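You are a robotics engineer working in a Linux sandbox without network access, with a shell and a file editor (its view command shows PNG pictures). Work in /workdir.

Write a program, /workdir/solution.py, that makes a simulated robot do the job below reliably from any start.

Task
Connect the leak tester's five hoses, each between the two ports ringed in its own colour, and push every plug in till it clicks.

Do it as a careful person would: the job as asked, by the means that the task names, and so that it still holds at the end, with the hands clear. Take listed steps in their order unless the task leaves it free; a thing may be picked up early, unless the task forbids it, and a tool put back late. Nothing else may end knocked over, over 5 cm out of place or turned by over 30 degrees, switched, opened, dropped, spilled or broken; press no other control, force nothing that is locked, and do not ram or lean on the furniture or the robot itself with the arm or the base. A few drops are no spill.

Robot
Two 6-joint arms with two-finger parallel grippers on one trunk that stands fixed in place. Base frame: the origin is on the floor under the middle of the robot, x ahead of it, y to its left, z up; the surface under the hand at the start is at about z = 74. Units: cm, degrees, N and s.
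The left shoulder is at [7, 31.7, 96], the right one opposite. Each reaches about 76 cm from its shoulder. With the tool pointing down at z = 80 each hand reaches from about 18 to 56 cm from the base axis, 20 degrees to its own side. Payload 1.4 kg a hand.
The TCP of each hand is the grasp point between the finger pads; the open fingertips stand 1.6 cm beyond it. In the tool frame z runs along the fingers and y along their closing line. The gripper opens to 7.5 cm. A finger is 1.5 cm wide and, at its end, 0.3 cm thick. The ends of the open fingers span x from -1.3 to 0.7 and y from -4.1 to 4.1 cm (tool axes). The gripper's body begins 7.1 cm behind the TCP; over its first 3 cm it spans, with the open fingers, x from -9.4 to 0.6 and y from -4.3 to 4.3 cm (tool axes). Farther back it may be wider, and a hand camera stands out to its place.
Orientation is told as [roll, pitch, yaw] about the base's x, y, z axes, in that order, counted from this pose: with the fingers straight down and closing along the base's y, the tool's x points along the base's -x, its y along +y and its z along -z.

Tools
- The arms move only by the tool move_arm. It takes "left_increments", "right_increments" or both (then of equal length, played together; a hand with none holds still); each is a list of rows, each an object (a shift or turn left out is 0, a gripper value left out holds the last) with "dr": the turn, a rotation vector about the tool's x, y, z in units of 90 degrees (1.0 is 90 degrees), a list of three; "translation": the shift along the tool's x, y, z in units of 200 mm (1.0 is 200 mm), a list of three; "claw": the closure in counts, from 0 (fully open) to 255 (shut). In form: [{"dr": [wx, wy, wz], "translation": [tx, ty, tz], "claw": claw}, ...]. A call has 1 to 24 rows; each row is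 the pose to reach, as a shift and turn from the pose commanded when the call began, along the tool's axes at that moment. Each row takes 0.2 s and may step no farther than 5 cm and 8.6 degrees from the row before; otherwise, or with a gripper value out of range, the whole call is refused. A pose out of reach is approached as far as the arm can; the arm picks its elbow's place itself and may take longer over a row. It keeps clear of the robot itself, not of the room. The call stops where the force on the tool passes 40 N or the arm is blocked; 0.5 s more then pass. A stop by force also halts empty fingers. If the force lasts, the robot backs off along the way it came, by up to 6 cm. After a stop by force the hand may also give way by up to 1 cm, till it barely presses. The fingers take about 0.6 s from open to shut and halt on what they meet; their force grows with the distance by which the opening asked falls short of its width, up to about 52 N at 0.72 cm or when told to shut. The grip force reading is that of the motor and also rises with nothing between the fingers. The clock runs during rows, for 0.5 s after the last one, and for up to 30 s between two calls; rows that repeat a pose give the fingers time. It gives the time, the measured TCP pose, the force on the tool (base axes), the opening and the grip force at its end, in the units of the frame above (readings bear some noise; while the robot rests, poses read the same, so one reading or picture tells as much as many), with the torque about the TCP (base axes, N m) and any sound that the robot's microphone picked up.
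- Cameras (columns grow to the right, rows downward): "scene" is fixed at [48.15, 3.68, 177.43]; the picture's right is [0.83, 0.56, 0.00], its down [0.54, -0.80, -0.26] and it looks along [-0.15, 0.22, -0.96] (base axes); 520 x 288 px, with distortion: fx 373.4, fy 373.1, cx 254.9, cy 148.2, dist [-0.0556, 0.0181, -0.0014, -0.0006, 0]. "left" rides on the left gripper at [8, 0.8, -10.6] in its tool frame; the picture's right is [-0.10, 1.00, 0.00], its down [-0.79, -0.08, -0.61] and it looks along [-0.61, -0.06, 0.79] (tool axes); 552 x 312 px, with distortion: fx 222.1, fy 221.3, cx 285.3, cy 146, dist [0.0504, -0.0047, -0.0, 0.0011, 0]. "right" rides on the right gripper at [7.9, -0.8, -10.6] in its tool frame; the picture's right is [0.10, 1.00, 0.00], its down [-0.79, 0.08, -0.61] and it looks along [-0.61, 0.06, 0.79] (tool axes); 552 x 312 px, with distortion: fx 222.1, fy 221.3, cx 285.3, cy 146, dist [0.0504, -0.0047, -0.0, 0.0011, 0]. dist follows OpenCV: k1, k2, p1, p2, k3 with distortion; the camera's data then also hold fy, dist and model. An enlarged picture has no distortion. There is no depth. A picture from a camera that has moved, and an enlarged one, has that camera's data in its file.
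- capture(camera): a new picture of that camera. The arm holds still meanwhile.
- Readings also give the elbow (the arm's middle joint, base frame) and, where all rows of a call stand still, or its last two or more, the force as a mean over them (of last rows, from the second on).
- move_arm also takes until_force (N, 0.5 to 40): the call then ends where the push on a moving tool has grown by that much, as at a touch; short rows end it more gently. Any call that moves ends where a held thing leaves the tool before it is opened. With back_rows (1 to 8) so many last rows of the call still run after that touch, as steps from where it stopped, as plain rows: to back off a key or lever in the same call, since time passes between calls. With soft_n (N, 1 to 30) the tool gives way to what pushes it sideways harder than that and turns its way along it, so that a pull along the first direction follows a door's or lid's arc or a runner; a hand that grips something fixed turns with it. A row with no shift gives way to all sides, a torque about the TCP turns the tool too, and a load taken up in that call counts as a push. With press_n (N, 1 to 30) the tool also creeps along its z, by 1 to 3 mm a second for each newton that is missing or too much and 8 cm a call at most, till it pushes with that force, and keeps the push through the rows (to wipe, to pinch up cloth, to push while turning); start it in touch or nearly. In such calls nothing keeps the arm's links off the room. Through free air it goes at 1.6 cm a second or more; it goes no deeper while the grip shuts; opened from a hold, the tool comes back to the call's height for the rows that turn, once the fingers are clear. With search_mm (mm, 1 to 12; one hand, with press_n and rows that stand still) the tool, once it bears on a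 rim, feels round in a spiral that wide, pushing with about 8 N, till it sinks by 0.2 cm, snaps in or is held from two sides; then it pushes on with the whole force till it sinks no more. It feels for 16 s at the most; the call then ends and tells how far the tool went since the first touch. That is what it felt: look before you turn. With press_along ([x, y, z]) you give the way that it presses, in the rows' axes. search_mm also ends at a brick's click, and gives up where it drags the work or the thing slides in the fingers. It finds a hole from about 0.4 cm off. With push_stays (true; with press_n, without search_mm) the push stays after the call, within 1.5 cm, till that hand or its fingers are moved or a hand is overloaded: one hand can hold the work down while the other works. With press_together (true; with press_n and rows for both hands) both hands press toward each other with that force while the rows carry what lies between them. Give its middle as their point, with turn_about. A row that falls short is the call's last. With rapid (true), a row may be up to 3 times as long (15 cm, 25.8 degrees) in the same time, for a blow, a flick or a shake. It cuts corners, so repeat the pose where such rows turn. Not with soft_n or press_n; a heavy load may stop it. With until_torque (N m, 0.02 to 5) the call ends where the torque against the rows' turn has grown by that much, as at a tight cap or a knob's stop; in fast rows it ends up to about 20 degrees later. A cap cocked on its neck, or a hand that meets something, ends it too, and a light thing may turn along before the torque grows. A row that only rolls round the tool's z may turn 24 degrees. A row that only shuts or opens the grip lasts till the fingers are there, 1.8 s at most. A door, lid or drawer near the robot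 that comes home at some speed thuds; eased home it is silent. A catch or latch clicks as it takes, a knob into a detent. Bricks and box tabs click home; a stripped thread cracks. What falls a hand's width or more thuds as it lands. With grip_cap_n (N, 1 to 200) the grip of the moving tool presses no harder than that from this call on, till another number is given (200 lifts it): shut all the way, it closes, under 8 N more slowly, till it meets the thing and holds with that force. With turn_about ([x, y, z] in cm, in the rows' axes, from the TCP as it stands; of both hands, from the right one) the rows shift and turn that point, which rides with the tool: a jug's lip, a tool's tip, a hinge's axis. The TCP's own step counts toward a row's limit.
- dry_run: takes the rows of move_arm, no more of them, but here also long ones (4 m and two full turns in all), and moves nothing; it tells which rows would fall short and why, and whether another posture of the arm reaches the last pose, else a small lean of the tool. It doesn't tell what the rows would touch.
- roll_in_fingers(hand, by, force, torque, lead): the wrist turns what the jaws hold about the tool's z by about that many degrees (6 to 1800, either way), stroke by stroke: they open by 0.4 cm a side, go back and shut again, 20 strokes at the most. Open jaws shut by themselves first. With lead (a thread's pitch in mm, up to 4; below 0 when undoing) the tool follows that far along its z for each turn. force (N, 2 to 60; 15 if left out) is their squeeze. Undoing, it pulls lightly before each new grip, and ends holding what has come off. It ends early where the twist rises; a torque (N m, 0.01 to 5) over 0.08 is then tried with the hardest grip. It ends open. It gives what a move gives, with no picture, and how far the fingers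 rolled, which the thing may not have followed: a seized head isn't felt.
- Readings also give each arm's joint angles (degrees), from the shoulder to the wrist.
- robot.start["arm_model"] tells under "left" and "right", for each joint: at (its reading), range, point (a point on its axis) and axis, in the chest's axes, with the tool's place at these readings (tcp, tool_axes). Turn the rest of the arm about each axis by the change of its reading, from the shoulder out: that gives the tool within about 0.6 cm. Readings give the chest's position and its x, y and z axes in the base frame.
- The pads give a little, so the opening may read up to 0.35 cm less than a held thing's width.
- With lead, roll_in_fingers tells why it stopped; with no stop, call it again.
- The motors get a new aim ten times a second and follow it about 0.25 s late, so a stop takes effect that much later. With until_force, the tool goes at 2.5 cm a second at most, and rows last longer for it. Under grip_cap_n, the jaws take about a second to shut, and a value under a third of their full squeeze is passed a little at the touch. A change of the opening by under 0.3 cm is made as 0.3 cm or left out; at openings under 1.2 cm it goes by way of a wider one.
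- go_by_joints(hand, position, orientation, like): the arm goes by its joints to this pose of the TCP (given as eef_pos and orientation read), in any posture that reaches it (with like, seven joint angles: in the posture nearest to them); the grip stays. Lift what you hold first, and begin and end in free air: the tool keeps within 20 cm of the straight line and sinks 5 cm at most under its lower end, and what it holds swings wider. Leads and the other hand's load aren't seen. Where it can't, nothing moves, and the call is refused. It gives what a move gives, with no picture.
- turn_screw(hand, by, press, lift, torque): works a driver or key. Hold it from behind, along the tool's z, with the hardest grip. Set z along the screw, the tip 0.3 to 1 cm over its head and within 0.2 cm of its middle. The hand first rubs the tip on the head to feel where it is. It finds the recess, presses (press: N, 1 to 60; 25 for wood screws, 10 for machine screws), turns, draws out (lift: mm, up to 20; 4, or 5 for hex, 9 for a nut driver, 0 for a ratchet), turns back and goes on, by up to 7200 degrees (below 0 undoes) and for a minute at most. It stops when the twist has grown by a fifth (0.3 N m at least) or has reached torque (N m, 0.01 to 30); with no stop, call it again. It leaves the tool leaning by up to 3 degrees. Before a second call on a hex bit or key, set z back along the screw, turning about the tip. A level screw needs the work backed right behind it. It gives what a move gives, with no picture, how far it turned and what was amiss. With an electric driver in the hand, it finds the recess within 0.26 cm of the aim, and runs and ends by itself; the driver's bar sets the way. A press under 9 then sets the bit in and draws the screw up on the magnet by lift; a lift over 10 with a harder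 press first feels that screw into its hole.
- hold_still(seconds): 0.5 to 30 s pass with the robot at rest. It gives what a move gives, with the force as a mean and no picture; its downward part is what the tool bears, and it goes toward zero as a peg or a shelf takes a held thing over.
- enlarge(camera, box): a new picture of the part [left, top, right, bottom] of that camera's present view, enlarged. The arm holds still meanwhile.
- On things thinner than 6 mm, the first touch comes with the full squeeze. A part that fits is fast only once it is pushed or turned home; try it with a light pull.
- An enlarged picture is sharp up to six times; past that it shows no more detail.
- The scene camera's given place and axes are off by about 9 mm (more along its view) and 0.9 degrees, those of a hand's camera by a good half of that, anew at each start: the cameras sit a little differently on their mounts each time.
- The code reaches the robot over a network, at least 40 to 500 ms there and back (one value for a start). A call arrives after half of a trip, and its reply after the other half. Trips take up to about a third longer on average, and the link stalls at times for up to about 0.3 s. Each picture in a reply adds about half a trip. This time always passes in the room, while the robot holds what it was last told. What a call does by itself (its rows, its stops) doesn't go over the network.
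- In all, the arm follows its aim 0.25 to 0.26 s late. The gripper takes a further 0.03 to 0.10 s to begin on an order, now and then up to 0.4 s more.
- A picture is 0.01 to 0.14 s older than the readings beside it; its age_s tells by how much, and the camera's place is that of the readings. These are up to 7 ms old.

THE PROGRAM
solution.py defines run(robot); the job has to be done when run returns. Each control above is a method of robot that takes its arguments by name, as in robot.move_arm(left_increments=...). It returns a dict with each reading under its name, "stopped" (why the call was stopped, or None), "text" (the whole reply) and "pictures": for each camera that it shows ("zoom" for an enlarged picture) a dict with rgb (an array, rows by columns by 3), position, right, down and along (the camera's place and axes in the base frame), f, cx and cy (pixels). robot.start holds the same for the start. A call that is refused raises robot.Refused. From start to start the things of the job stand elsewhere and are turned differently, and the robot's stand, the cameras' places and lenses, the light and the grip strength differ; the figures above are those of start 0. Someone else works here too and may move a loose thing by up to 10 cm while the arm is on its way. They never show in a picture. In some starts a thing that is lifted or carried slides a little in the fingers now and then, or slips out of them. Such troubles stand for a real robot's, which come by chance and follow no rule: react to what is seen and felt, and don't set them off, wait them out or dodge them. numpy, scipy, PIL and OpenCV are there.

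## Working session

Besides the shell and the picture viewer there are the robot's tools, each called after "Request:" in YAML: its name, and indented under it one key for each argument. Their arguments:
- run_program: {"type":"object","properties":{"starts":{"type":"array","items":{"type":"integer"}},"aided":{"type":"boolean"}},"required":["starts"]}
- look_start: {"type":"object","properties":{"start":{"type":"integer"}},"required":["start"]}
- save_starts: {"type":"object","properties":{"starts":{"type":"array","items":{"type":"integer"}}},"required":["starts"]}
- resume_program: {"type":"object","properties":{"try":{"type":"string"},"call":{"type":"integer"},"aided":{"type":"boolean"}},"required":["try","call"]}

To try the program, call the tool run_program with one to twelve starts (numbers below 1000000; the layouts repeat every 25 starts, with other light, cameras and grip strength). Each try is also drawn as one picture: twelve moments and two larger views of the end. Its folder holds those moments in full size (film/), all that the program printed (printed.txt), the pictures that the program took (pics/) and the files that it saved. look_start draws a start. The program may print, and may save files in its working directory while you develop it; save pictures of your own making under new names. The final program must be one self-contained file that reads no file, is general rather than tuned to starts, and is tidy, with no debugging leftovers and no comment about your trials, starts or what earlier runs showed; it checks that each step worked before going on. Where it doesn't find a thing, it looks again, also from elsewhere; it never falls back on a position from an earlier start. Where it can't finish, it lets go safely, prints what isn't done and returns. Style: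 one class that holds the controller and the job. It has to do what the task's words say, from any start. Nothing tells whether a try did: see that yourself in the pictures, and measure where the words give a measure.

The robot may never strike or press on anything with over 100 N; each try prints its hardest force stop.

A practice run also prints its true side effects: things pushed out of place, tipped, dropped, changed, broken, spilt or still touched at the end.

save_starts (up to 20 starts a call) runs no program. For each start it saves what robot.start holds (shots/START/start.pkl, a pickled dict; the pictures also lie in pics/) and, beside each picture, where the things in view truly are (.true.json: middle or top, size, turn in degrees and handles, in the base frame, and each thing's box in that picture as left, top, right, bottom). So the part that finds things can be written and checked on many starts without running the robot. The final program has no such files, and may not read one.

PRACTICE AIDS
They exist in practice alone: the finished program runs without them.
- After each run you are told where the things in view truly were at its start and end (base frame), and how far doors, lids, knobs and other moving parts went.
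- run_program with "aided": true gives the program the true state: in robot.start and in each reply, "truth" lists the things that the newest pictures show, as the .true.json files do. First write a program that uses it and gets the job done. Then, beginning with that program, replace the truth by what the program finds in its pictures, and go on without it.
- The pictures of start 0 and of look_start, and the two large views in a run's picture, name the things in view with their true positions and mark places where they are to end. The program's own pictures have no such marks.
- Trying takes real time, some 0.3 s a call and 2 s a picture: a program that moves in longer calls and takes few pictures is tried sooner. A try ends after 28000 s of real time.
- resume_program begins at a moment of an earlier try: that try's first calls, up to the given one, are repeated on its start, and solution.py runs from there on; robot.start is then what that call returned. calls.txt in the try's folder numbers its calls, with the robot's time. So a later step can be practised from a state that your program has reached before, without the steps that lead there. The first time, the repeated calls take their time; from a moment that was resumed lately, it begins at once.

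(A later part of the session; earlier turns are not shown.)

```bash
cd /workdir; sed -n 400,760p dev/job.py; cat dev/dbg.py dev/x5.py
```

```text
        or a chamber's flank on the other side (sense -1).
        """
        tip, axis = self.held
        angle, length, way = lean(axis), np.clip((tip - PAD) @ axis, 2, 3.8), level(heading) * sense
        force, tilts = (2.5, range(8, -20, -3)) if sense > 0 else (1.4, (-25, -21, -17))
        if sense > 0:
            face = face + UP * max(-.75 - length * cos(radians(end)), -3.15)

        def pose(slant, tilt, shift=0):
            R = attitude(heading, tilt)
            pad = face - way * NIPPLE_RADIUS + length * (UP * cos(radians(slant)) - way * sin(radians(slant)))
            return pad + shift - R @ PAD, R

        last = next((tilt for tilt in tilts if self.reachable(*pose(end, tilt, -way), 2)), tilts[-1])
        first = sense * min(sense * np.clip(sense * 38 - angle, -28, 25), sense * last)
        start = sense * (angle + first)
        above = pose(start, first, 6 * UP - way)
        via = [self.raised(self.p, self.R, face[2] + 8), self.raised(*above, self.table + 11), above]
        self.settle(*pose(start, first, -.9 * way), .4, 2, via=via, step=3)
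        self.side_view(face)  #dbg
        self.set_grip(0, 2)
        for tilt, via in ((first, [pose((start + end) / 2, first)]), (last, [])):
            for _ in range(4):
                self.go(*pose(end, tilt), via=via, step=.8, push=(way * force, face))
                short = (pose(end, tilt)[0] - self.p) @ way
                say('pivot', sense, round(start), round(tilt), round(force, 1), 'short', round(short, 2), 'dz', round(self.p[2] - pose(end, tilt)[0][2], 2))  #dbg
                if short < .4:
                    break
                via, force = [], force + .7
            self.side_view(face)  #dbg
        self.set_grip(0)
        if sense > 0:
            self.assume(end - last, off_pad=.3)
        else:
            self.assume(-last - 14, off_pad=-.15)
        self.go(*self.raised(*pose(end, last, -way), face[2] + 10), via=[pose(end, last, .5 * UP - way)], step=3)
        self.check_hold()

    def is_upright(self):
        return UPRIGHT_LEANS[0] < lean(self.held[1]) < UPRIGHT_LEANS[1]

    def stand_up(self, colour, key):
        """Turns the held plug until it points nearly along the fingers."""
        yaw, lane = self.tester[1], PORTS[key][1]
        side = np.sign(self.lane(colour) - lane) or (1 if lane < 0 else -1)
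        if not self.trust and lean(self.held[1]) > UPRIGHT_LEANS[1]:
            self.measure_hold(colour)
        for _ in range(4):
            if self.is_upright():
                return
            if self.tester_local(self.p)[0] < 11:
                self.lift_clear(self.table + 18)
            if lean(self.held[1]) > 15:
                self.pivot(self.on_tester([CAP_FACE, lane, 0]), yaw + 180, 1, 21)
            else:
                flank = self.on_tester([15, lane + side * CHAMBER_RADIUS, CHAMBER_AXIS - .3])
                self.pivot(flank, yaw + side * 90, -1, max(-8 - 7 * self.pivots, -25))
                self.pivots += 1
            self.measure_hold(colour)
        if not self.is_upright():
            raise RuntimeError(f'the {colour} plug does not stand up in the fingers')

    # -------------------------------------------------------- seating a plug

    def approach(self, colour, key, swung=0):
        """Axes for a plug over its port that keep the hand off the robot and the arches, and leave the held hose its way.

        Close to the robot's shelf the hand may have to slant away from it a little.
        """
        wished = self.tester[1] + (180 if key[0] == BLOCKS else 125 * np.sign(self.lane(colour) - PORTS[key][1]))
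        arches = [np.linspace(PORTS[self.ports[BLOCKS, other]], PORTS[self.ports[MANIFOLD, other]], 9) + 11 * UP
                  for other in COLOURS if key[0] == BLOCKS and not self.open_ports(other)]
        home = self.port(key) - SLEEVE_FRONT * UP
        cramped = home[0] < SHELF_ROOM + 3
        options = []
        for aside, slant in product(range(-55, 56, 5), (0, 3, 6) if cramped else (0,)):
            axes = turn((0, 1, 0), slant) @ attitude(wished + aside)
            p, R = self.upright(axes, home)
            room = self.clearance(p + hand_points(GRASP_OPENING) @ R.T).min()
            x, y, _ = ((self.on_tester(np.reshape(arches, (-1, 3))) - p) @ R).T
            cost = (abs(aside - swung) / 20 + slant / 2.5 + np.minimum(1.6 - x, 5.3 - np.abs(y)).max(initial=0)
                    + 10 * max(-room, 0) + 50 * (not (self.reachable(p, R) and self.reachable(p + 6 * UP, R))))
            options.append(SimpleNamespace(cost=cost, axes=axes, pose=(p, R), aside=aside, slant=slant))
        options.sort(key=lambda option: option.cost)
        for force, option in product((30, 16), options[:40]):
            if not cramped or option.cost < options[0].cost + 8 and self.can_press(*option.pose, force):
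                if option is not options[0]: say('approach', force, option.aside, option.slant, round(option.cost - options[0].cost, 1))  #dbg
                return option.axes
        say('approach none')  #dbg
        return options[0].axes

    def upright(self, axes, place):
        """The pose that has the held plug along the third of some axes, with its tip at a place."""
        R = axes @ turn((0, 1, 0), -lean(self.held[1]))
        return place - R @ self.held[0], R

    def hover(self, colour, key, axes):
        """Holds the plug over its port and measures both; gives the port's place, or None if it is not seen."""
        port = self.port(key)
        height = 11 if key[0] == MANIFOLD and self.tester_local(self.p)[0] > 6 else 5
        if norm((self.p - port)[:2]) > 3:
            via = [self.raised(self.p, self.R, port[2] + height + 3), self.upright(axes, port + UP * height)]
        else:
            via = [(self.p + 2 * UP, self.R)] * int(self.p[2] < port[2] + 5)
        self.settle(*self.upright(axes, port + UP * 4.5), .5, 3, via=via, step=3)
        seen = fit_ring(self.measure_hold(colour, True), colour, port)
        self.side_view(port + 6 * UP, 70)  #dbg
        say('ring', None if seen is None else seen - port, 'h', round(wrap(bearing(axes[:, 0]) - self.tester[1])))  #dbg
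        return seen

    def set_down(self, axes, aim, height):
        """Lowers the tip from a height over a place until it touches; gives where it is then."""
        tip = self.held[0]
        self.settle(*self.upright(axes, aim + height * UP), .1, 4, point=tip, step=1)
        say('aimed', self.p + self.R @ tip - aim)  #dbg
        for depth in (.3, .8, 1.3):
            self.go(*self.upright(axes, aim - depth * UP), step=.6)
            touch = self.p + self.R @ tip
            if touch[2] > aim[2] - depth + .12:
                break
        return touch

    def press_home(self, axes, touch, port, gauged):
        """Pushes ever harder while the tip seems to go in, until it clicks; gives the depth it had under a medium push.

        Once the hold is gauged by touch, a tip that stays level with the port is known to be beside the hole.
        """
        place, depths = touch, []
        for force in (7, 14, 21, 27, 33):
            self.go(*self.upright(axes, np.r_[touch[:2], place[2]]), step=.8, push=(-force * UP, touch))
            place = self.p + self.R @ self.held[0]
            depths.append(port[2] - place[2] - FLAT_GIVE)
            say('push', force, place - port, 'snap' in self.heard, self.reply[self.side + '_ft_force'])  #dbg
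            beside = (force == 14 and gauged and depths[1] < .25
                      or force == 21 and depths[2] - depths[0] < (.25 if depths[2] > .5 else .5))
            if 'snap' in self.heard or beside or norm((place - touch)[:2]) > .9:
                break
        self.go(*self.upright(axes, np.r_[touch[:2], place[2] + .15]), step=1.5)
        return depths[:2][-1]

    def feel_in(self, axes, port):
        """Tries place after place on a port, the likeliest first; tells whether the plug went in and clicked.

        The tip's distance from the camera is known least well; the height at which a miss rests puts that right.
        """
        spots = np.array([(x, y, 0) for x, y in product(np.arange(-.5, .51, .05), repeat=2)])

        def near(place, radius):
            return np.exp(-.5 * ((spots - place)[:, :2] ** 2).sum(1) / radius ** 2)

        chance, drift = near(.05 * axes[:, 0], .18), np.zeros(3)
        self.heard.discard('snap')
        for tries in range(7):
            aim = port + max(spots, key=lambda spot: chance @ near(spot, .12))
            touch = self.set_down(axes, aim - drift, .4 if tries else .55)
            say('touch', tries, touch - port, aim - port)  #dbg
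            drift = (drift + .4 * (touch - aim)) * [1, 1, 0]
            depth = self.press_home(axes, touch, port, tries > 0)
            if 'snap' in self.heard:
                return True
            if not tries or abs(depth) > .4:
                sight = self.R @ (self.held[0] - self.lens.origin)
                error = np.clip(depth, -.8, 1.4) * sight / sight[2]
                self.held, touch = (self.held[0] + error @ self.R, self.held[1]), touch + error
                self.off_pad = np.clip(beside_pad(*self.held), -.8, .8)
                say('gauged', round(depth, 2), round(self.off_pad, 2))  #dbg
                if abs(depth) > .7 or tries:
                    self.trust = min(self.trust, .1)
                    return False
            chance *= 1 - .9 * near(touch - port, .13)
        return False

    def seat(self, colour, key):
        """Stands the held plug up, pushes it into its port and lets go."""
        self.pivots, unseen = 0, 0
        for swung in (0, 0, 15, -15, 0, 15, -15):
            self.stand_up(colour, key)
            axes = self.approach(colour, key, swung)
            port = self.hover(colour, key, axes)
            unseen += port is None
            if not self.trust and swung:
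                self.assume(-20, off_pad=self.off_pad)
            if not (self.trust and self.is_upright()):
                continue
            if unseen > 2:
                raise RuntimeError(f'the {colour} ring is not where it was')
            if self.feel_in(axes, self.port(key) if port is None else port):
                self.seated.add(key)
                self.expected = None
                self.set_grip(GRASP_OPENING)
                self.held = None
                self.lift_clear(self.table + 23)
                self.side_view(self.port(key) + 6 * UP, 90)  #dbg
                return
        raise RuntimeError(f'the {colour} plug did not click')

    def lift_clear(self, height):
        """Lifts the hand from among the arches; if one hangs on it, the hand backs down and rises elsewhere."""
        p, R = self.p, self.R
        ahead, out = unit(R[:, 0] * [1, 1, 0]), level(self.tester[1])
        low = p + UP * np.clip(self.tester[0][2] + 6 - p[2], -2, 3.5)
        via = []
        for shift in (0 * out, -4 * ahead, 5 * out, 3 * ahead, 9 * out - 3 * ahead):
            try:
                if via:
                    self.go(low + shift, R, via, step=2)
                self.go(*self.raised(p + shift, R, height), **dict(until_force=6) if len(self.seated) > 2 else {})
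                return
            except RuntimeError:
                say('hooked', self.reply[self.side + '_ft_force'])  #dbg
                via = [(low + shift, R)]
        self.go(*self.raised(self.p, R, height), step=2)

    def take_out(self, colour):
        """Draws out a hose's one seated plug and lays the hose on the table, for a fresh start."""
        key = next(self.ports[row, colour] for row in (BLOCKS, MANIFOLD) if self.ports[row, colour] in self.seated)
        say('anew', colour, key)  #dbg
        self.seated.discard(key)
        self.assume(10, GRIP_PLACE)
        p, R = self.upright(self.approach(colour, key), self.port(key) - SLEEVE_FRONT * UP)
        self.seated.add(key)
        self.held = None
        behind = p - 4 * unit(R[:, 0] * [1, 1, 0])
        self.claw = claw_for(3.4)
        self.travel(behind + .6 * UP, R, tolerance=.4)
        self.settle(p, R, .25, 3, step=1.2)
        self.close_on(colour, -UP, GRIP_PLACE)
        self.heard.discard('pop')
        start = self.p
        for force in (8, 14, 20, 26, 32):
            self.go(start + .5 * UP, R, step=.8, push=(force * UP, p))
            say('unplug', force, self.p - start, self.heard)  #dbg
            if 'pop' in self.heard or self.p[2] > start[2] + 2:
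                break
        else:
            self.go(start, R, step=1.5)
            raise RuntimeError(f'the {colour} plug does not come out')
        self.heard.discard('pop')
        self.seated.discard(key)
        self.lift_clear(self.table + 26)
        self.lay_out()

    # ---------------------------------------------------------------- the job

    def next_plug(self):
        """Colour, sleeve middle and tip direction of the plug to take next; a hose that is begun comes first."""
        expected, self.expected = self.expected, None
        plug = expected and self.measure_plug(*expected)
        if plug:
            return expected[0], *plug
        self.check_tester()
        return self.look_closely(*self.survey(self.begun() or self.unfinished()))

    def connect_next(self):
        """Takes the next plug and seats it; a begun hose that keeps failing is taken out again."""
        if 'pop' in self.heard:
            self.check_seats()
        begun = self.begun()
        if begun and (self.setbacks > 3 or self.open_ports(begun[0])[0][0] == BLOCKS):
            self.setbacks, self.expected = 0, None
            self.check_tester()
            return self.take_out(begun[0])
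        colour, middle, axis = self.next_plug()
        if not self.take(colour, middle, axis):
            return
        if begun:
            self.go(*self.raised(self.p, self.R, self.table + 9), step=2)
        else:
            self.hang_out(self.lane(colour))
        self.seat(colour, self.open_ports(colour)[0])
        self.setbacks = 0
        if not begun:
            self.expected = colour, self.on_tester([30, self.lane(colour), -2.7]), unit(level(self.tester[1]) - .8 * UP)

    def check_seats(self):
        """Looks at the ports from several sides, and strikes out those that show empty: twice, or once after a pop."""
        least = 1 if 'pop' in self.heard else 2
        self.heard.discard('pop')
        empty = [key for view in self.port_views() for key, _ in self.match_rings(find_rings(view), 2)]
        say('seats', empty)  #dbg
        self.seated = {key for key in self.seated if empty.count(key) < least}

    def put_down(self):
        """Lays what the hand holds on the table in front of the tester, and lifts the hand clear."""
        if self.opening < SLEEVE_GRIP[0]:
            self.held = None
        if self.tester_local(self.p)[0] < 11:
            if not self.held:
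                self.set_grip(GRASP_OPENING)
            self.lift_clear(self.table + 18)
        if self.held and not self.begun():
            return self.lay_out()
        if self.held:
            colour = self.begun()[0]
            for x, tilt in product((30, 28, 26), (-15, -30)):
                place = self.on_tester([x, self.lane(colour), 3.6 - PORT_HEIGHT])
                R = attitude(self.tester[1] + 180, tilt)
                if self.reachable(place - R @ PAD, R):
                    break
            self.travel(place - R @ PAD, R, self.table + 14)
            self.expected = colour, place - 1.5 * UP, unit(level(self.tester[1]) - UP)
        self.release()

    def prepare(self):
        self.find_tester()
        self.calibrate()
        self.check_tester()
        self.home = self.on_tester(TESTER_MIDDLE)

    def step(self):
        """Does the next thing that is to do; tells whether the job is done."""
        if self.home is None:
            self.prepare()
        self.reset_command()
        if not self.seated:
            self.make_room()
        self.mark()  #dbg
        if len(self.seated) < len(PORTS):
            self.connect_next()
            return False
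        self.check_seats()
        return len(self.seated) == len(PORTS)

    def attempt(self, action):
        """The result of an action, or None after a mishap."""
        try:
            return action()
        except (RuntimeError, self.robot.Refused) as trouble:
            print(f'Setback: {trouble}')
            say('TROUBLE', trouble)  #dbg
            self.reset_command()
            self.setbacks += 1
            return None

    def work(self):
        """Seats plug after plug; after a mishap it lets go and looks afresh."""
        done, mishaps = False, 0
        while not done and self.reply['clock'] < TIME_LIMIT and mishaps < MOST_MISHAPS:
            done = self.attempt(self.step)
            if done is None:
                mishaps += 1
                self.let_go()
        if self.side:
            self.attempt(lambda: self.travel(*self.rest_pose(), height=self.table + 28))
        missing = [f'the {colour} plug at the {("manifold", "block")[row]}' for row, colour in product((BLOCKS, MANIFOLD), COLOURS)
                   if self.ports.get((row, colour)) not in self.seated]
        print('Not done: ' + ', '.join(missing) if missing else 'All ten plugs have clicked home.')
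        say('END', len(self.seated), self.reply['clock'])  #dbg

    def let_go(self):
        for _ in range(3):
            if self.home is not None:
                self.attempt(self.put_down)
            if not self.held:
                return
        self.attempt(self.release)


import pickle, traceback, os, time
T0e = os.times().elapsed
np.set_printoptions(precision=2, suppress=True, linewidth=200)
LOG = open('log.txt', 'w')
SIDE = False
def say(*a): print(*a, file=LOG, flush=True)
class Counted:
    def __init__(s, robot, n=0): s.robot, s.n, s.start, s.Refused = robot, n, robot.start, robot.Refused
    def __getattr__(s, name):
        f = getattr(s.robot, name)
        def call(**k):
            s.n += 1
            return f(**k)
        return call
def _trace(self, tag):
    r = self.reply; heard = [l for l in r['text'].split('\n') if not l.startswith(('left_', 'right_', 'chest', 'clock', 'truth', 'stopped', 'stops so'))]
    pad = self.p + self.R @ PAD
    say('  .', self.robot.n, 't', r['clock'], 'w', round(os.times().elapsed - T0e), 'pad', self.tester_local(pad) if self.tester else pad, 'lag', (self.read_pose(r)[0] - self.command[0]).round(1), 'F', r[self.side + '_ft_force'], 'op', self.opening, 'q', self.q.round(0), r['stopped'] or '', *heard)
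def _seen(self, r):
    self.truth = r.get('truth', [])
    say('  . pic', self.robot.n)
def _keep(self, tag, view, **more):
    d = dict(tag=tag, rgb=np.uint8(np.clip(view.rgb, 0, 255)), f=view.f, centre=view.centre, origin=view.origin, axes=view.axes, p=self.p, R=self.R, opening=self.opening,
             tester=self.tester, table=self.table, seated=set(self.seated), truth=getattr(self, 'truth', []), n=self.robot.n, **more)
    pickle.dump(d, open('data.pkl', 'ab'))
def _side(self, P, w=45):
    if not SIDE: return
    c = self.scene; u, v = (lambda l: np.array([c['cx'], c['cy']]) + c['f'] * l[:2] / l[2])(np.array([c['right'], c['down'], c['along']]) @ (P - c['position']))
    u, v = np.clip(u, w, 520 - w), np.clip(v, w * .56, 288 - w * .56)
    self.robot.enlarge(camera='scene', box=[int(u - w), int(v - w * .56), int(u + w), int(v + w * .56)]); say('  . side', self.robot.n)
def _mark(self):
    say('== mark', self.robot.n, sorted(self.seated))
    pickle.dump({k: v for k, v in self.__dict__.items() if k != 'robot'}, open('state_%d.pkl' % self.robot.n, 'wb'))
HoseJob.trace, HoseJob.seen, HoseJob.keep, HoseJob.side_view, HoseJob.mark = _trace, _seen, _keep, _side, _mark
def begin(robot, resume=None):
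    j = HoseJob(Counted(robot))
    if resume:
        j.__dict__.update(pickle.load(open('/workdir/runs/%s/state_%d.pkl' % resume, 'rb'))); j.robot.n = resume[1]
    else:
        j.scene = {k: np.array(v) for k, v in robot.start['pictures']['scene'].items() if k in ('cx', 'cy', 'f', 'right', 'down', 'along', 'position')}
    return j
TIME_LIMIT, MOST_MISHAPS = 1400, 10
def run(robot):
    global SIDE
    j = begin(robot)
    SIDE = j.scene['along'][2] > -.75
    try:
        j.work()
    except Exception: say(traceback.format_exc())
```

```bash
cd /workdir; cat dev/geo.py dev/see.py; cat tmp/t34.py; cat tmp/sub.py
```

```text
"""Connects the five hoses of a leak tester, each between the two ports of its colour.

Lengths are in cm, angles in degrees, forces in N. A hand's attitude is told by
its heading (the way that its camera side faces), its tilt (fingers towards the
heading) and its roll (fingers to the side).
"""
from itertools import combinations, product
from math import acos, asin, atan2, cos, degrees, radians, sin
from types import SimpleNamespace

import cv2
import numpy as np
from scipy import ndimage
from scipy.optimize import least_squares
from scipy.spatial.transform import Rotation

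UP = np.array([0., 0., 1.])
TOOL_DOWN = np.diag([-1., 1., -1.])


# ---------------------------------------------------------------- geometry

def norm(v):
    return float(np.sqrt(np.dot(v, v)))


def unit(v):
    return np.asarray(v, float) / max(norm(v), 1e-9)


def cross(a, b):
    return np.array([a[1] * b[2] - a[2] * b[1], a[2] * b[0] - a[0] * b[2], a[0] * b[1] - a[1] * b[0]])


def wrap(angle):
    return (angle + 180) % 360 - 180


def turn(axis, angle):
    """Rotation about a unit axis."""
    x, y, z = axis
    skew = np.array([[0, -z, y], [z, 0, -x], [-y, x, 0]])
    return np.eye(3) + sin(radians(angle)) * skew + (1 - cos(radians(angle))) * skew @ skew


def from_vector(v):
    return turn(unit(v), norm(v))


def to_vector(rotation):
    return Rotation.from_matrix(rotation).as_rotvec(degrees=True)


def orthonormal(columns):
    u, _, v = np.linalg.svd(np.array(columns, float).T)
    return u @ v


def swing(axis, a, b):
    """Signed angle about an axis from a to b."""
    return degrees(atan2(axis @ cross(a, b), a @ b - (a @ axis) * (b @ axis)))


def level(heading):
    return np.array([cos(radians(heading)), sin(radians(heading)), 0.])


def bearing(v):
    return degrees(atan2(v[1], v[0]))


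def attitude(heading, tilt=0., roll=0.):
    """Tool axes; the roll is about the level line of the heading."""
    ahead = level(heading)
    upright = np.stack([ahead, cross(-UP, ahead), -UP], 1)
    return turn(ahead, roll) @ upright @ turn((0, 1, 0), tilt)


# -------------------------------------------------------------- kinematics

def make_arm(model, chest):
    """Geometry of one arm at the joint readings of its model."""
    joints = [j for j, axis in enumerate(model['axis']) if any(axis)]
    at, limits, points, axes = (np.array(model[key], float)[joints] for key in ('at', 'range', 'point', 'axis'))
    axes /= np.linalg.norm(axes, axis=1)[:, None]
    points += chest
    upper, fore = points[2] - points[1], points[3] - points[2]
    bend = swing(axes[1], upper, fore)
    limits[2, 0] = at[2] - bend + 10
    return SimpleNamespace(at=at, limits=limits, points=points, axes=axes, upper=upper, fore=fore, bend=bend,
                           wrist=points[5] + axes[5] * ((points[4] - points[5]) @ axes[5]),
                           tcp=np.array(model['tcp']) + chest, tool=orthonormal(model['tool_axes']))


def forward(arm, q):
    """TCP, tool axes, joint axes and points on them at the joint angles q."""
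    rotation, shift, axes, points = np.eye(3), np.zeros(3), [], []
    for axis, point, angle in zip(arm.axes, arm.points, q - arm.at):
        axes.append(rotation @ axis)
        points.append(rotation @ point + shift)
        rotation = rotation @ turn(axis, angle)
        shift = points[-1] - rotation @ point
    return rotation @ arm.tcp + shift, rotation @ arm.tool, np.array(axes), np.array(points)


def inverse(arm, p, R):
    """Joint angles for a pose; out of reach, the elbow comes out straight."""
    axes, points, pitch_axis = arm.axes, arm.points, arm.axes[1]
    whole = R @ arm.tool.T
    wrist = p + whole @ (arm.wrist - arm.tcp)
    pan = swing(axes[0], arm.wrist - points[0], wrist - points[0])
    undo = turn(axes[0], -pan)
    wrist, whole = points[0] + undo @ (wrist - points[0]), undo @ whole
    last = whole @ axes[5]
    side = degrees(asin(np.clip(last @ pitch_axis, -1, 1)) - asin(axes[5] @ pitch_axis))
    side *= np.sign(pitch_axis @ cross(axes[4], axes[5]))
    pitch = swing(pitch_axis, turn(axes[4], side) @ axes[5], last)
    lead = turn(pitch_axis, pitch)
    spin = swing(axes[5], arm.tool[:, 0], (lead @ turn(axes[4], side)).T @ whole @ arm.tool[:, 0])
    span = wrist - lead @ (arm.wrist - points[3]) - points[1]
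    a, b = norm(arm.upper), norm(arm.fore)
    elbow = degrees(acos(np.clip((span @ span - a * a - b * b) / (2 * a * b), -1, 1))) - arm.bend
    shoulder = swing(pitch_axis, arm.upper + turn(pitch_axis, elbow) @ arm.fore, span)
    return wrap(arm.at + [pan, shoulder, elbow, pitch - shoulder - elbow, side, spin])


def joint_margin(arm, q):
    return float(np.minimum(q - arm.limits[:, 0], arm.limits[:, 1] - q).min())


# ---------------------------------------------------------------- pictures

def project(view, points):
    local = (points - view.origin) @ view.axes
    return view.centre + view.f * local[..., :2] / np.maximum(local[..., 2:], .1)


def rays(view, pixels):
    local = (np.asarray(pixels, float) - view.centre) / view.f
    return np.concatenate([local, np.ones_like(local[..., :1])], -1) @ view.axes.T


def on_plane(view, pixels, height):
    way = rays(view, pixels)
    return view.origin + way * (height - view.origin[2]) / np.minimum(way[..., 2:], -.05)


def sample(image, pixels):
    flat = np.asarray(pixels, np.float32).reshape(-1, pixels.shape[-2], 2)
    values = cv2.remap(image, flat, None, cv2.INTER_LINEAR, borderMode=cv2.BORDER_REPLICATE)
    return values.reshape(pixels.shape[:-1] + image.shape[2:])


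def in_frame(view, pixels, margin=2):
    return ((pixels > margin) & (pixels < np.array(view.rgb.shape[1::-1]) - 1 - margin)).all(-1)


def tint(rgb, colour):
    """How strongly each pixel shows a colour; white is told by brightness."""
    r, g, b = np.moveaxis(rgb, -1, 0)
    if colour == 'white':
        return np.minimum(np.minimum(r, g), b) / 255
    excess = {'red': r - np.maximum(g, b), 'yellow': np.minimum(r, g) - b, 'green': g - np.maximum(r, b), 'blue': b - r}
    return excess[colour] / (r + g + b + 30)


def name_colour(rgb):
    hue, saturation, _ = cv2.cvtColor(np.float32([[rgb]]) / 255, cv2.COLOR_RGB2HSV)[0, 0]
    if saturation < .22:
        return 'white'
    return 'red' if hue < 22 or hue > 330 else 'yellow' if hue < 75 else 'green' if hue < 180 else 'blue'


def find_edges(image, pixels, normals, reach):
    """Offset along each normal to the sharpest step, and that step's slope per pixel.

    In a grey image only steps that fall along the normal count.
    """
    steps = np.arange(-np.ceil(reach) - 1, np.ceil(reach) + 1.1, .5)
    profiles = sample(image, pixels[:, None] + normals[:, None] * steps[:, None])
    slope = 2 * ndimage.gaussian_filter1d(profiles, 1.6, axis=1, order=1, mode='nearest')
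    slope = np.linalg.norm(slope, axis=2) if slope.ndim == 3 else np.maximum(-slope, 0)
    best = 1 + np.argmax((slope * np.exp(-.5 * (steps / reach) ** 2))[:, 1:-1], 1)
    before, peak, after = (slope[np.arange(len(best)), best + k] for k in (-1, 0, 1))
    shift = np.clip((after - before) / np.maximum(4 * peak - 2 * (before + after), 1e-6), -1, 1)
    return steps[best] + shift / 2, peak


def spot_rings(rgb):
    """Colour and ellipse of each ring that shows whole."""
    smooth = cv2.GaussianBlur(rgb, (0, 0), .7)
    levels = dict(red=(.13, .08), yellow=(.13, .09, .18), green=(.06, .035), blue=(.13, .08, .18), white=(.55, .45, .65, .35, .75))
    rings = []
    for colour in COLOURS:
        strength = tint(smooth, colour)
        for least in levels[colour]:
            contours, tree = cv2.findContours(np.uint8(strength > least), cv2.RETR_CCOMP, cv2.CHAIN_APPROX_NONE)
            for k, contour in enumerate(contours):
                if tree[0, k, 3] >= 0 or tree[0, k, 2] < 0 or len(contour) < 16:
                    continue
                area = cv2.contourArea(contour)
                middle, (a, b), angle = cv2.fitEllipse(contour)
                if area < 40 or min(a, b) < .3 * max(a, b) or abs(4 * area / (np.pi * a * b) - 1) > .06:
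                    continue
                hole = max(cv2.contourArea(contours[j]) for j in np.flatnonzero(tree[0, :, 3] == k))
                if not .08 < hole / area < .45 or any(norm(np.subtract(middle, other[0])) < 4 for _, other in rings):
                    continue
                inside = cv2.drawContours(np.zeros(strength.shape, np.uint8), [contour], 0, 1, -1) > 0
                if name_colour(np.median(smooth[inside & (strength > least)], 0)) == colour:
                    rings.append((colour, (middle, (a, b), angle)))
    return rings


def ring_middle(view, pixels):
    """Middle of the level ring whose rim shows at these pixels, and the share of them that fit."""
    way = rays(view, pixels)
    flat = way[:, :2] / -way[:, 2:]
    weight = np.ones(len(flat))
    for _ in range(8):
        fit = np.linalg.lstsq(np.c_[2 * flat, np.ones(len(flat))] * weight[:, None], (flat ** 2).sum(1) * weight, rcond=None)[0]
        radius = np.sqrt(max(fit[2] + fit[:2] @ fit[:2], 1e-9))
        miss = np.abs(np.linalg.norm(flat - fit[:2], axis=1) / radius - 1)
        weight = 1 / (1 + (miss / max(2 * np.median(miss), .005)) ** 2)
    return view.origin + RING_RADIUS / radius * np.r_[fit[:2], -1], np.mean(miss < .04)


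def find_rings(view):
    """Colour and middle of each whole ring in a view."""
    found = []
    around = np.linspace(0, 2 * np.pi, 40, endpoint=False)
    for colour, (middle, (a, b), angle) in spot_rings(view.rgb):
        spokes = np.c_[a / 2 * np.cos(around), b / 2 * np.sin(around)] @ turn(UP, angle)[:2, :2].T
        normals = spokes / np.linalg.norm(spokes, axis=1)[:, None]
        offsets, _ = find_edges(view.rgb, middle + spokes, normals, 2)
        rim = middle + spokes + normals * offsets[:, None]
        if rays(view, rim)[:, 2].max() < -.2:
            place, share = ring_middle(view, rim)
            if share > .6:
                found.append((colour, place))
    return found


def circle(middle, radius, count=40):
    return middle + radius * np.array([level(h) for h in np.linspace(0, 360, count, endpoint=False)])


def fit_tester(rings):
    """Origin, yaw and port colours of the tester, if the rings show enough of it."""
    if len(rings) < 6:
        return None
    places = np.array([place for _, place in rings])
    steps = [b - a for a, b in product(places, places) if abs(b[0] - a[0]) < 3.5 and 5 < b[1] - a[1] < 9]
    if len(steps) < 4:
        return None
    yaw = bearing(np.sum(steps, 0)) - 90
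    local = places @ turn(UP, yaw)
    if np.ptp(local[:, 0]) < 5 or np.ptp(local[:, 1]) < 3.5 * PITCH:
        return None
    keys = [(int(x > (local[:, 0].min() + local[:, 0].max()) / 2), round(4 * (y - local[:, 1].min()) / np.ptp(local[:, 1])))
            for x, y, _ in local]
    model = np.array([PORTS[key] for key in keys]) @ turn(UP, yaw).T
    origin = (places - model).mean(0)
    ports = {(key[0], colour): key for key, (colour, _) in zip(keys, rings)}
    if len(set(ports.values())) < len(rings) or np.abs(places - model - origin)[:, :2].max() > 2.5:
        return None
    return origin, yaw, ports


def fit_ring(view, colour, middle):
    """Middle of a ring near an expected place, from what shows of its rim; None if too little does."""
    scale = view.f / ((middle - view.origin) @ view.axes[:, 2])
    coarse, height = tint(view.rgb, colour), middle[2]
    for image, reach, least in ((coarse, .7, .01), (coarse, .3, .01), (view.rgb, .1, 3)):
        pixels = project(view, circle(middle, RING_RADIUS))
        normals = (np.roll(pixels, 1, 0) - np.roll(pixels, -1, 0))[:, ::-1] * [1, -1]
        normals *= np.sign(((pixels - pixels.mean(0)) * normals).sum()) / np.linalg.norm(normals, axis=1)[:, None]
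        offsets, slopes = find_edges(image, pixels, normals, reach * scale)
        rim = (pixels + normals * offsets[:, None])[(slopes > least) & in_frame(view, pixels)]
        if len(rim) < 16:
            return None

        def misses(x):
            return np.r_[np.linalg.norm(on_plane(view, rim, x[2]) - x, axis=1) - RING_RADIUS, (x[2] - height) * (.5 + 10 * (reach > .1))]

        fit = least_squares(misses, middle, loss='cauchy', f_scale=reach / 4)
        middle = fit.x
    return middle if np.sum(np.abs(fit.fun) < .06) > 20 and abs(middle[2] - height) < .6 else None
exec(open('/workdir/dev/load.py').read())
NAMES={(1,0):'blue',(1,1):'yellow',(1,2):'white',(1,3):'red',(1,4):'green',(0,0):'white',(0,1):'blue',(0,2):'green',(0,3):'yellow',(0,4):'red'}
def hole_shown(view, sures, colour, port):
    bare = 1 - np.max(list(sures.values()), 0)
    places = port + np.array([(x, y, 0) for x, y in product(np.arange(-.6, .61, .1), repeat=2)])[:, None]
    disc = np.concatenate([circle(np.zeros(3), r, 8) for r in (.15, .35, .5)])
    def shown(image, pts):
        px = project(view, places + pts)
        return (sample(image, px) * in_frame(view, px)).mean(1)
    a = shown(bare, disc); b = shown(sures[colour], circle(np.zeros(3), .9, 16)); c = shown(sures[colour], circle(np.zeros(3), 1.3, 16)); d = shown(sures[colour], circle(np.zeros(3), 1.95, 16))
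    s = a + (b + c) / 2 - 1 - .5 * d
    return s.max()
R=[]
for v in load('032_*','034_*'):
    if v.tag!='tester' or not v.seated: continue
    o,yaw=v.tester; sures={c:likeness(v,c) for c in COLOURS}
    for key,c in NAMES.items():
        port=o+PORTS[key]@turn(UP,yaw).T
        s=hole_shown(v,sures,c,port)
        R.append((v.run,v.n,key,c,key in v.seated,s,len(v.seated)))
pickle.dump(R,open('tmp/holes.pkl','wb'))
for c in COLOURS:
    for se in (True,False):
        x=np.array([r[5] for r in R if r[3]==c and r[4]==se])
        if len(x): print(c,'seated' if se else 'empty ',len(x),np.percentile(x,[0,5,25,50,75,95,99,100]).round(2))
for r in sorted([r for r in R if r[4]],key=lambda r:-r[5])[:14]: print(r[:4],round(r[5],2))
print([ (r[1],round(r[5],2)) for r in R if r[0]=='034_start46' and r[2]==(1,3)])
def sub(f, old, new):
    p='/workdir/dev/'+f; s=open(p).read()
    assert s.count(old)==1, (f, s.count(old), old[:60])
    open(p,'w').write(s.replace(old,new))
def func(f, name, new):
    """replace a whole def (method or function) by new text"""
    import re
    p='/workdir/dev/'+f; L=open(p).read().split('\n')
    i=[k for k,l in enumerate(L) if re.match(r'(    )?def %s\('%name,l)]; assert len(i)==1,(name,i); i=i[0]
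    ind=len(L[i])-len(L[i].lstrip()); j=i+1
    while j<len(L) and (not L[j].strip() or len(L[j])-len(L[j].lstrip())>ind): j+=1
    while not L[j-1].strip(): j-=1
    L[i:j]=new.strip('\n').split('\n'); open(p,'w').write('\n'.join(L))
```

```bash
cd /workdir; cat dev/plug.py; cat dev/load.py dev/S.sh dev/s.py; free -m; ls runs | tail -30
```

```text
def ramp(value, none, full):
    return np.clip((value - none) / (full - none), 0, 1)


def likeness(view, colour):
    """How surely each pixel of a white-balanced view has a hose's colour, from 0 to 1."""
    hue, saturation, value = cv2.split(cv2.cvtColor(cv2.GaussianBlur(view.rgb, (0, 0), .8) / 255, cv2.COLOR_RGB2HSV))
    if colour == 'white':
        sure = ramp(saturation, .115, .045) * ramp(value / np.median(value), .5, .75)
    else:
        middle, spread, rich = dict(red=(0, 14, .48), yellow=(47, 9, .48), green=(135, 35, .36), blue=(218, 22, .44))[colour]
        sure = ramp(saturation, .46 * rich, rich) * ramp(np.abs(wrap(hue - middle)), spread + 8, spread) * ramp(value, .05, .12)
    return np.float32(sure)


def closed(view, sure, distance):
    """Fills the gap that the metal ferrule leaves between a sleeve and its hose."""
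    size = 2 * int(.25 * view.f / distance + .5) + 1
    mask = np.uint8(sure > .5)
    return np.maximum(sure, cv2.morphologyEx(mask, cv2.MORPH_CLOSE, cv2.getStructuringElement(cv2.MORPH_ELLIPSE, (size, size))) - mask)


def spot_sleeves(view, sure, height):
    """Pixels at the middles of blobs that are about as thick as a plug's sleeve at a height."""
    pixels = np.stack(np.meshgrid(np.arange(sure.shape[1]), np.arange(sure.shape[0])), -1)
    away = (on_plane(view, pixels, height) - view.origin) @ view.axes[:, 2]
    depth = cv2.distanceTransform(np.uint8(closed(view, sure, np.median(away)) > .5), cv2.DIST_L2, cv2.DIST_MASK_PRECISE) - .5
    radius = depth * away / view.f
    peak = ndimage.maximum_filter(radius, int(2.6 * view.f / np.median(away)) + 1)
    labels, _ = ndimage.label(radius > np.maximum(.64 * SLEEVE_RADIUS, .75 * peak))
    spots = []
    for k, box in enumerate(ndimage.find_objects(labels)):
        core = np.where(labels[box] == k + 1, radius[box], 0)
        extent = np.hypot(*core.shape) * away[box].mean() / view.f
        if .72 * SLEEVE_RADIUS < core.max() < 1.9 * SLEEVE_RADIUS and extent < 9:
            weight = np.maximum(core - .75 * core.max(), 0)[..., None]
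            spots.append((pixels[box] * weight).sum((0, 1)) / weight.sum())
    return spots


def outline_axes(view, middles, axes):
    """For each plug: its tip direction, the way to its outline's side and the way that its front end bulges."""
    to_camera = view.origin - middles
    side = np.cross(axes, to_camera)
    side /= np.linalg.norm(side, axis=1)[:, None] + 1e-9
    return np.stack([axes, side, np.cross(side, axes) * -np.sign((axes * to_camera).sum(1))[:, None]], 1)


def score_plugs(view, sure, middles, axes):
    """How well plugs with these sleeve middles and tip directions suit a view: 1.5 at best."""
    frames = outline_axes(view, middles, axes)
    sure = closed(view, sure, norm(middles[0] - view.origin))

    def shown(places):
        return sample(sure, project(view, middles[:, None] + np.array(places, float) @ frames))

    inside = shown([(s, t, 0) for s in (-1.05, -.5, 0, .5, 1.05) for t in (-.5, 0, .5)]
                   + [(s * 1.15, t, s * .3) for s in (-1, 1) for t in (-.42, .42)])
    outside = shown([(s, t, 0) for s in (-1.1, -.4, .4, 1.1) for t in (-.95, .95)]
                    + [(s * 1.6, t, s * .5) for s in (-1, 1) for t in (-.62, .62)] * 2)
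    hose = shown([(s, t, 0) for s in (-2.5, -3, -3.5) for t in (-.25, 0, .25)]).reshape(-1, 3, 3).max(2)
    ahead = shown([(s, 0, .3) for s in (3, 3.5)])
    return inside.mean(1) - outside.mean(1) + .5 * (hose.mean(1) - ahead.mean(1))


def directions(dips, step=10):
    return np.array([level(h) * cos(radians(dip)) - UP * sin(radians(dip)) for dip in dips for h in range(0, 360, step)])


def resting_height(axes):
    """Height of the sleeve's middle over a level floor that the plug touches."""
    down, flat = np.abs(axes[..., 2]), np.hypot(axes[..., 0], axes[..., 1])
    return np.maximum(SLEEVE_MIDDLE * down + NIPPLE_RADIUS * flat, (SLEEVE_MIDDLE - SLEEVE_FRONT) * down + SLEEVE_RADIUS * flat)


def spot_plugs(view, colour, table, dips=(0,)):
    """Score, sleeve middle and tip direction of the plugs that a view seems to show resting on the table."""
    sure = likeness(view, colour)
    axes = np.repeat(directions(dips), 3, 0)
    slides = np.resize([-.3, 0, .3], len(axes))[:, None] * axes
    found = []
    for pixel in spot_sleeves(view, sure, table + 1):
        middles = on_plane(view, pixel, table + resting_height(axes)[:, None]) + slides
        scores = score_plugs(view, sure, middles, axes)
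        best = np.argmax(scores)
        if scores[best] > .85 and in_frame(view, pixel, 6):
            found.append((scores[best], middles[best], axes[best]))
    return sorted(found, key=lambda plug: -plug[0])


def plug_axes(axis):
    """Rows: the tip direction and two directions across it."""
    across = unit(cross(axis, UP if abs(axis[2]) < .8 else level(0)))
    return np.array([axis, across, cross(axis, across)])


def sleeve_outline(view, middle, axis, count=56):
    """Points of the sleeve's outline in the plug's own axes, their pixels and their outward normals."""
    half = SLEEVE_MIDDLE - SLEEVE_FRONT
    around = np.linspace(0, 2 * np.pi, 48, endpoint=False)
    rims = np.concatenate([np.c_[np.full(48, s * (half - inset)), radius * np.cos(around), radius * np.sin(around)]
                           for s in (-1, 1) for inset, radius in ((0, SLEEVE_RADIUS - .1), (.1, SLEEVE_RADIUS))])
    pixels = project(view, middle + rims @ plug_axes(axis))
    hull = cv2.convexHull(np.float32(pixels), returnPoints=False).ravel()
    hull = np.r_[hull, hull[0]]
    edges = np.diff(pixels[hull], axis=0)
    lengths = np.linalg.norm(edges, axis=1) + 1e-9
    along = np.r_[0, np.cumsum(lengths)]
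    stations = (np.arange(count) + .5) / count * along[-1]
    k = np.searchsorted(along, stations) - 1
    local = rims[hull[k]] + (rims[hull[k + 1]] - rims[hull[k]]) * ((stations - along[k]) / lengths[k])[:, None]
    normals = edges[k][:, ::-1] * [1, -1] / lengths[k, None]
    outline = project(view, middle + local @ plug_axes(axis))
    return local, outline, normals * np.sign(((outline - outline.mean(0)) * normals).sum())


def fit_plug(views, images, middle, axis, reaches, prior, play=0.):
    """Fits the sleeve's outline to edges. Gives its middle, its tip direction and the share of the outline found.

    prior(middle, axis) gives further weighted misses; each view may be off by about play cm.
    """
    share = 0.
    for reach in reaches:
        own, marks = plug_axes(axis), []
        for view, image in zip(views, images):
            local, pixels, normals = sleeve_outline(view, middle, axis)
            scale = view.f / ((middle - view.origin) @ view.axes[:, 2])
            offsets, slopes = find_edges(image, pixels, normals, max(reach * scale, 1.5))
            side = own @ unit(cross(axis, view.origin - middle))
            near_end = local[:, 0] * (axis @ (view.origin - middle)) > 0
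            hidden = (np.abs(local @ side) < .45) & (near_end | (image.ndim == 2))
            weight = ramp(slopes, *((.02, .1) if image.ndim == 2 else (2, 8))) * in_frame(view, pixels)
            marks.append((view, local[~hidden], (pixels + normals * offsets[:, None])[~hidden], normals[~hidden], weight[~hidden], scale))

        def posed(x):
            return middle + x[:3], own @ from_vector(x[3] * own[1] + x[4] * own[2]).T

        def gaps(x):
            place, axes = posed(x)
            return [((project(view, place + local @ axes) - edge) * normals).sum(1) / scale + play * normals @ x[5 + 2 * k:7 + 2 * k]
                    for k, (view, local, edge, normals, _, scale) in enumerate(marks)]

        def misses(x):
            place, axes = posed(x)
            fits = [np.arcsinh(gap / noise) * mark[4] for gap, mark in zip(gaps(x), marks)]
            return np.concatenate([np.sign(f) * np.sqrt(2 * np.log1p(f * f / 2)) for f in fits] + [x[5:], prior(place, axes[0])])

        noise = max(reach / 4, .02)
        x = least_squares(misses, np.zeros(5 + 2 * len(views)), x_scale=[.1] * 3 + [3] * 2 + [1] * 2 * len(views), max_nfev=12).x
        share = np.mean([np.mean((np.abs(gap) < .05 + .7 / mark[5]) * (mark[4] > .3)) for gap, mark in zip(gaps(x), marks)])
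        middle, axis = posed(x)[0], posed(x)[1][0]
    return middle, axis, share


def meet(lines):
    """Point nearest to two lines, each a point and a direction, and the gap between them."""
    (a, u), (b, v) = lines
    s, t = np.linalg.lstsq(np.c_[u, -v], b - a, rcond=None)[0]
    return (a + s * u + b + t * v) / 2, norm(a + s * u - b - t * v)


def refine_plug(views, colour, middle, axis, table):
    """Fits a plug that rests on the table or above it."""
    resting = middle[2] < table + resting_height(axis) + .5

    def prior(place, way):
        height = place[2] - table - resting_height(way)
        return [min(height, 0) / .05, resting * height / .15, resting * (abs(axis[2]) < .2) * way[2] / .1]

    return fit_plug(views, [likeness(view, colour) for view in views], middle, axis, (.4, .15), prior, .1)[:2]


def match_plug(views, colour, guess, table, is_free):
    """Sleeve middle and tip direction of a plug that two of the views show at a free place near a guess, or None."""
    sures = [likeness(view, colour) for view in views]
    lines = [[(view.origin, rays(view, pixel)) for pixel in spot_sleeves(view, sure, guess[2])] for view, sure in zip(views, sures)]
    axes = np.repeat(directions((0, 15, 30, 45, 60, 75, -15)), 3, 0)
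    slides = np.resize([-.3, 0, .3], len(axes))[:, None] * axes
    best = None
    for i, j in combinations(range(len(views)), 2):
        for pair in product(lines[i], lines[j]):
            middle, gap = meet(pair)
            if gap > 1 or not table - .5 < middle[2] < table + 16 or norm(middle - guess) > 14 or not is_free(middle):
                continue
            scores = (score_plugs(views[i], sures[i], middle + slides, axes) + score_plugs(views[j], sures[j], middle + slides, axes)) / 2
            k = np.argmax(scores)
            merit = scores[k] - .02 * norm(middle - guess) - .15 * (middle[2] > table + 3.5)
            if scores[k] > .8 and (best is None or merit > best[0]):
                best = merit, [views[i], views[j]], middle + slides[k], axes[k]
    return best and refine_plug(best[1], colour, *best[2:], table)


def lean(axis):
    """Angle of a direction in tool axes from the fingers' own, towards the camera."""
    return degrees(atan2(axis[0], axis[2]))


def beside_pad(tip, axis):
    """How far a held plug's axis passes from the middle of the pads, away from the camera."""
    return cross(tip - PAD, axis)[1]


def held_edges(view, tips, axes):
    """Pixels and normals of the edges of plugs that are held between the fingers."""
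    side = np.cross(axes, view.origin - tips)
    side /= np.linalg.norm(side, axis=1)[:, None]
    frames = np.stack([-axes, np.cross(side, axes), side], 1)
    places, radii, angles, on_rim = HELD_EDGES.T
    pixels, further = (project(view, tips[:, None] + np.c_[s, radii * np.cos(a), radii * np.sin(a)] @ frames)
                       for s, a in ((places, np.radians(angles)), (places + .05 * (1 - on_rim), np.radians(angles + 3 * on_rim))))
    normals = (further - pixels)[..., ::-1] * [1, -1]
    return pixels, normals / np.linalg.norm(normals, axis=2, keepdims=True)


def refine_held(view, image, tip, angle, off_pad):
    """Fits a held plug's edges. Gives the share of them that was found, the tip and the tip direction."""
    x = np.r_[tip, angle, 0, 0]
    on_rim = HELD_EDGES[:, 3] > 0
    covered = np.sign(HELD_EDGES[:, 2]) * ~on_rim * (HELD_EDGES[:, 1] > .6)

    def axis_of(x):
        return turn((1, 0, 0), x[4]) @ turn((0, 1, 0), x[3]) @ UP

    def gaps(x):
        return ((held_edges(view, x[None, :3], axis_of(x)[None])[0][0] - edges) * normals).sum(1) + x[5] * covered

    def misses(x):
        fits = gaps(x) * weights / (reach / 5)
        aside = beside_pad(x[:3], axis_of(x)) - off_pad * axis_of(x)[2]
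        return np.r_[np.sign(fits) * np.sqrt(2 * np.log1p(fits ** 2 / 2)), x[1] / .3, x[4] / 1.5, x[5] / .7, aside / .13]

    for reach in (4, 3, 2, 2):
        pixels, normals = (part[0] for part in held_edges(view, x[None, :3], axis_of(x)[None]))
        offsets, steps = find_edges(image, pixels, normals, reach)
        edges, weights = pixels + normals * offsets[:, None], ramp(steps, 1, 4) * in_frame(view, pixels)
        x = least_squares(misses, x, x_scale=[.1] * 3 + [2] * 3, max_nfev=8).x
    found = (np.abs(gaps(x)) < 1) & (weights > .3)
    return min(found.mean(), found[on_rim].mean()), x[:3], axis_of(x)


def fit_held(view, colour, expected, off_pad):
    """Merit, tip and tip direction of the plug between the fingers, from a view in tool axes.

    It is expected at about a lean, and about so far from the middle of the pads.
    """
    image = 60 * np.log(view.rgb + 12)
    slopes = [cv2.Sobel(cv2.GaussianBlur(image, (0, 0), 1.3), -1, *way) / 8 for way in ((1, 0), (0, 1))]
    leans = np.arange(np.clip(expected - 35, -20, 55), np.clip(expected + 35, 20, 90), 2.5)
    grid = np.array(list(product(leans, np.arange(1.5, 4.1, .08), off_pad + np.array([-.3, 0, .3]))))
    axes, across = (np.c_[np.sin(angles), 0 * angles, np.cos(angles)] for angles in np.radians([grid[:, 0], grid[:, 0] - 90]))
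    tips = PAD + grid[:, 1:2] * axes + grid[:, 2:] * across
    pixels, normals = held_edges(view, tips, axes)
    steps = np.linalg.norm(sample(slopes[0], pixels) * normals[..., :1] + sample(slopes[1], pixels) * normals[..., 1:], axis=2)
    facing = np.cross(axes, [0, -1, 0])[:, None] * np.array([[.7], [.7], [.7], [.4], [.4]])
    shown = sample(likeness(view, colour), project(view, tips[:, None] - axes[:, None] * np.array([[1.5], [2.5], [3.6], [.3], [4.3]]) + facing))
    scores = np.sqrt(ramp(steps, 1, 12)).mean(1) + shown @ [.06, .06, .06, -.04, -.04]
    fits = []
    for _ in range(3):
        best = np.argmax(scores)
        share, tip, axis = refine_held(view, image, tips[best], grid[best, 0], off_pad)
        fits.append((share + scores[best], share, tip, axis))
        scores[(np.abs(grid[:, 0] - grid[best, 0]) < 7) & (np.abs(grid[:, 1] - grid[best, 1]) < .3)] = -1
    merit, share, tip, axis = max(fits, key=lambda fit: fit[0])
    say('held', colour, 'score', round(merit - share, 2), 'share', round(share, 2), 'tip', tip, 'lean', np.array([lean(axis), -degrees(asin(axis[1]))]))  #dbg
    return merit, tip, axis
import sys,glob,json,pickle,re,os,time
exec(''.join(open('/workdir/dev/'+f).read() for f in ('geo.py','parts.py','see.py','plug.py') if os.path.exists('/workdir/dev/'+f)))
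np.set_printoptions(precision=2,suppress=True,linewidth=170)
def load(*pats):
    out=[]
    for pat in pats:
      for d in sorted(glob.glob('/workdir/runs/'+pat+'/data.pkl')):
        f=open(d,'rb')
        while True:
            try: v=SimpleNamespace(**pickle.load(f))
            except EOFError: break
            v.rgb=np.float32(v.rgb);v.run=d.split('/')[-2];out.append(v)
    return out
def sheet(ims,cols,out='/workdir/tmp/a.png',s=1):
    ims=[cv2.resize(np.uint8(np.clip(i,0,255)),None,fx=s,fy=s,interpolation=cv2.INTER_AREA) for i in ims]
    ims=[i[...,::-1] if i.ndim==3 else np.dstack([i]*3) for i in ims]
    h=max(i.shape[0] for i in ims);w=max(i.shape[1] for i in ims);M=np.zeros(((len(ims)+cols-1)//cols*h,cols*w,3),np.uint8)
    for k,i in enumerate(ims): M[k//cols*h:k//cols*h+i.shape[0],k%cols*w:k%cols*w+i.shape[1]]=i
    cv2.imwrite(out,M)
python3 /workdir/dev/s.py "$@" | sed 's/ !\([0-9]*\):short/ s/g; s/TROUBLE//; s/arm stopped: stopped in row [0-9]* (\(left\|right\) hand): //g; s/ ![0-9]*:\(the held thing left the tool\|[^!T]*left the tool\)/ DROP/g'
# one line per step: s.py run [from-call [to-call]]
import sys,glob,re
lo=int(sys.argv[2]) if len(sys.argv)>2 else 0; hi=int(sys.argv[3]) if len(sys.argv)>3 else 1e9
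num=lambda s:[float(x) for x in re.findall(r'-?\d+\.?\d*(?:e-?\d+)?',re.sub(r'np\.float\d+','',s))]
f1=lambda v:','.join('%.1f'%x for x in v); f0=lambda v:','.join('%.0f'%x for x in v)
import math
for d in sorted(glob.glob('/workdir/runs/'+sys.argv[1])):
    print('####',d.split('/')[-1],end=''); n=0; push=None; tb=False
    for l in open(d+'/log.txt'):
        m=re.match(r'  \. (\d+)',l)
        if m:
            n=int(m[1])
            if lo<=n<=hi and ' hand ' in l and 'stopped' not in l: print(' !%d:short'%n,end='')
            if lo<=n<=hi and ('stopped' in l or 'thud' in l or 'pop' in l or 'left the' in l): print(' !%d:%s'%(n,re.sub(r'.*\] |stopped in row.*?: |; the comm.*|\(the read.*','',l).strip()[-40:].replace('; the commanded pose is now the measured one','')),end='')
            continue
        if not lo<=n<=hi or l.startswith(('  . ','spotted','search','calib','aimed','picked','pull')): continue
        w=l.split(); v=num(l)
        if not w: continue
        if push and w[0]!='push': print(push,end=''); push=None
        if w[0]=='==': print('\n%d(%d)'%(v[0],(len(v)-1)//2),end='')
        elif w[0]=='measured': print(' %s[%s h%d d%d]'%(w[1][0].upper(),f0(v[:2]),math.degrees(math.atan2(v[4],v[3])),-math.degrees(math.asin(max(-1,min(1,v[5]))))),end='')
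        elif w[0]=='hover': print((' hov%.1f(%s)'%(v[0],f1(v[1:3])) if v[0]<1.1 or max(map(abs,v[1:3]))>.5 else '')+(' c%.0f'%v[4] if v[4]>2.5 else ''),end='')
        elif w[0]=='grasp': print(' at(%s)'%f1(v[:3]) if max(map(abs,v[:3]))>.45 else '',end='')
        elif w[0]=='held' and w[1]!='back': print(' φ%.0f%s'%(v[5],'?' if v[1]+v[0]<=1.3 else '~' if v[0]+v[1]<1.45 else ''),end='')
        elif w[0]=='held': print(' back(%s)'%f1(v),end='')
        elif w[0]=='pivot': print(' %s%.1f'%('C' if v[0]>0 else 'F',v[4]) if v[4]>.4 or v[4]<-.7 else ' C' if v[0]>0 else ' F',end='')
        elif w[0]=='ring': print(' noring' if len(v)<2 else ' ring(%s)'%f1(v[:3]) if max(map(abs,v[:3]))>.6 else '',end='')
        elif w[0] in('touch','room','low'): pass
        elif w[0]=='gauged': print(' g%.1f'%v[0] if abs(v[0])>.25 else '',end='')
        elif w[0]=='regrip': print(' rg%.1f'%v[2],end='')
        elif w[0]=='push': push=' OK%d'%v[0] if 'True' in l else ' x' if v[0]<22 else ' X%d(%s)'%(v[0],f1(v[1:4]))
        elif w[0]=='TROUBLE': print(' T%d:%s'%(n,' '.join(w[1:]).replace('the ','').replace('plug ','')[:45]),end='')
        elif w[0]=='fetch': print(' fetch->%s'%f0(v[3:5]),end='')
        elif w[0]=='follow': print(' follow(%s)'%f1(v[:3]),end='')
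        else: print(' '+' '.join(l.split())[:110],end='')
    print(push or '')
               total        used        free      shared  buff/cache   available
Mem:            3984         251        3828          13          56        3733
Swap:              0           0           0
031_start2
031_start20
031_start24
031_start3
031_start9
032_start0
032_start12
032_start15
032_start17
032_start18
032_start19
032_start21
032_start23
032_start4
032_start5
032_start6
032_start7
033_start5
034_start25
034_start26
034_start30
034_start32
034_start33
034_start35
034_start36
034_start42
034_start45
034_start46
034_start47
034_start49
```

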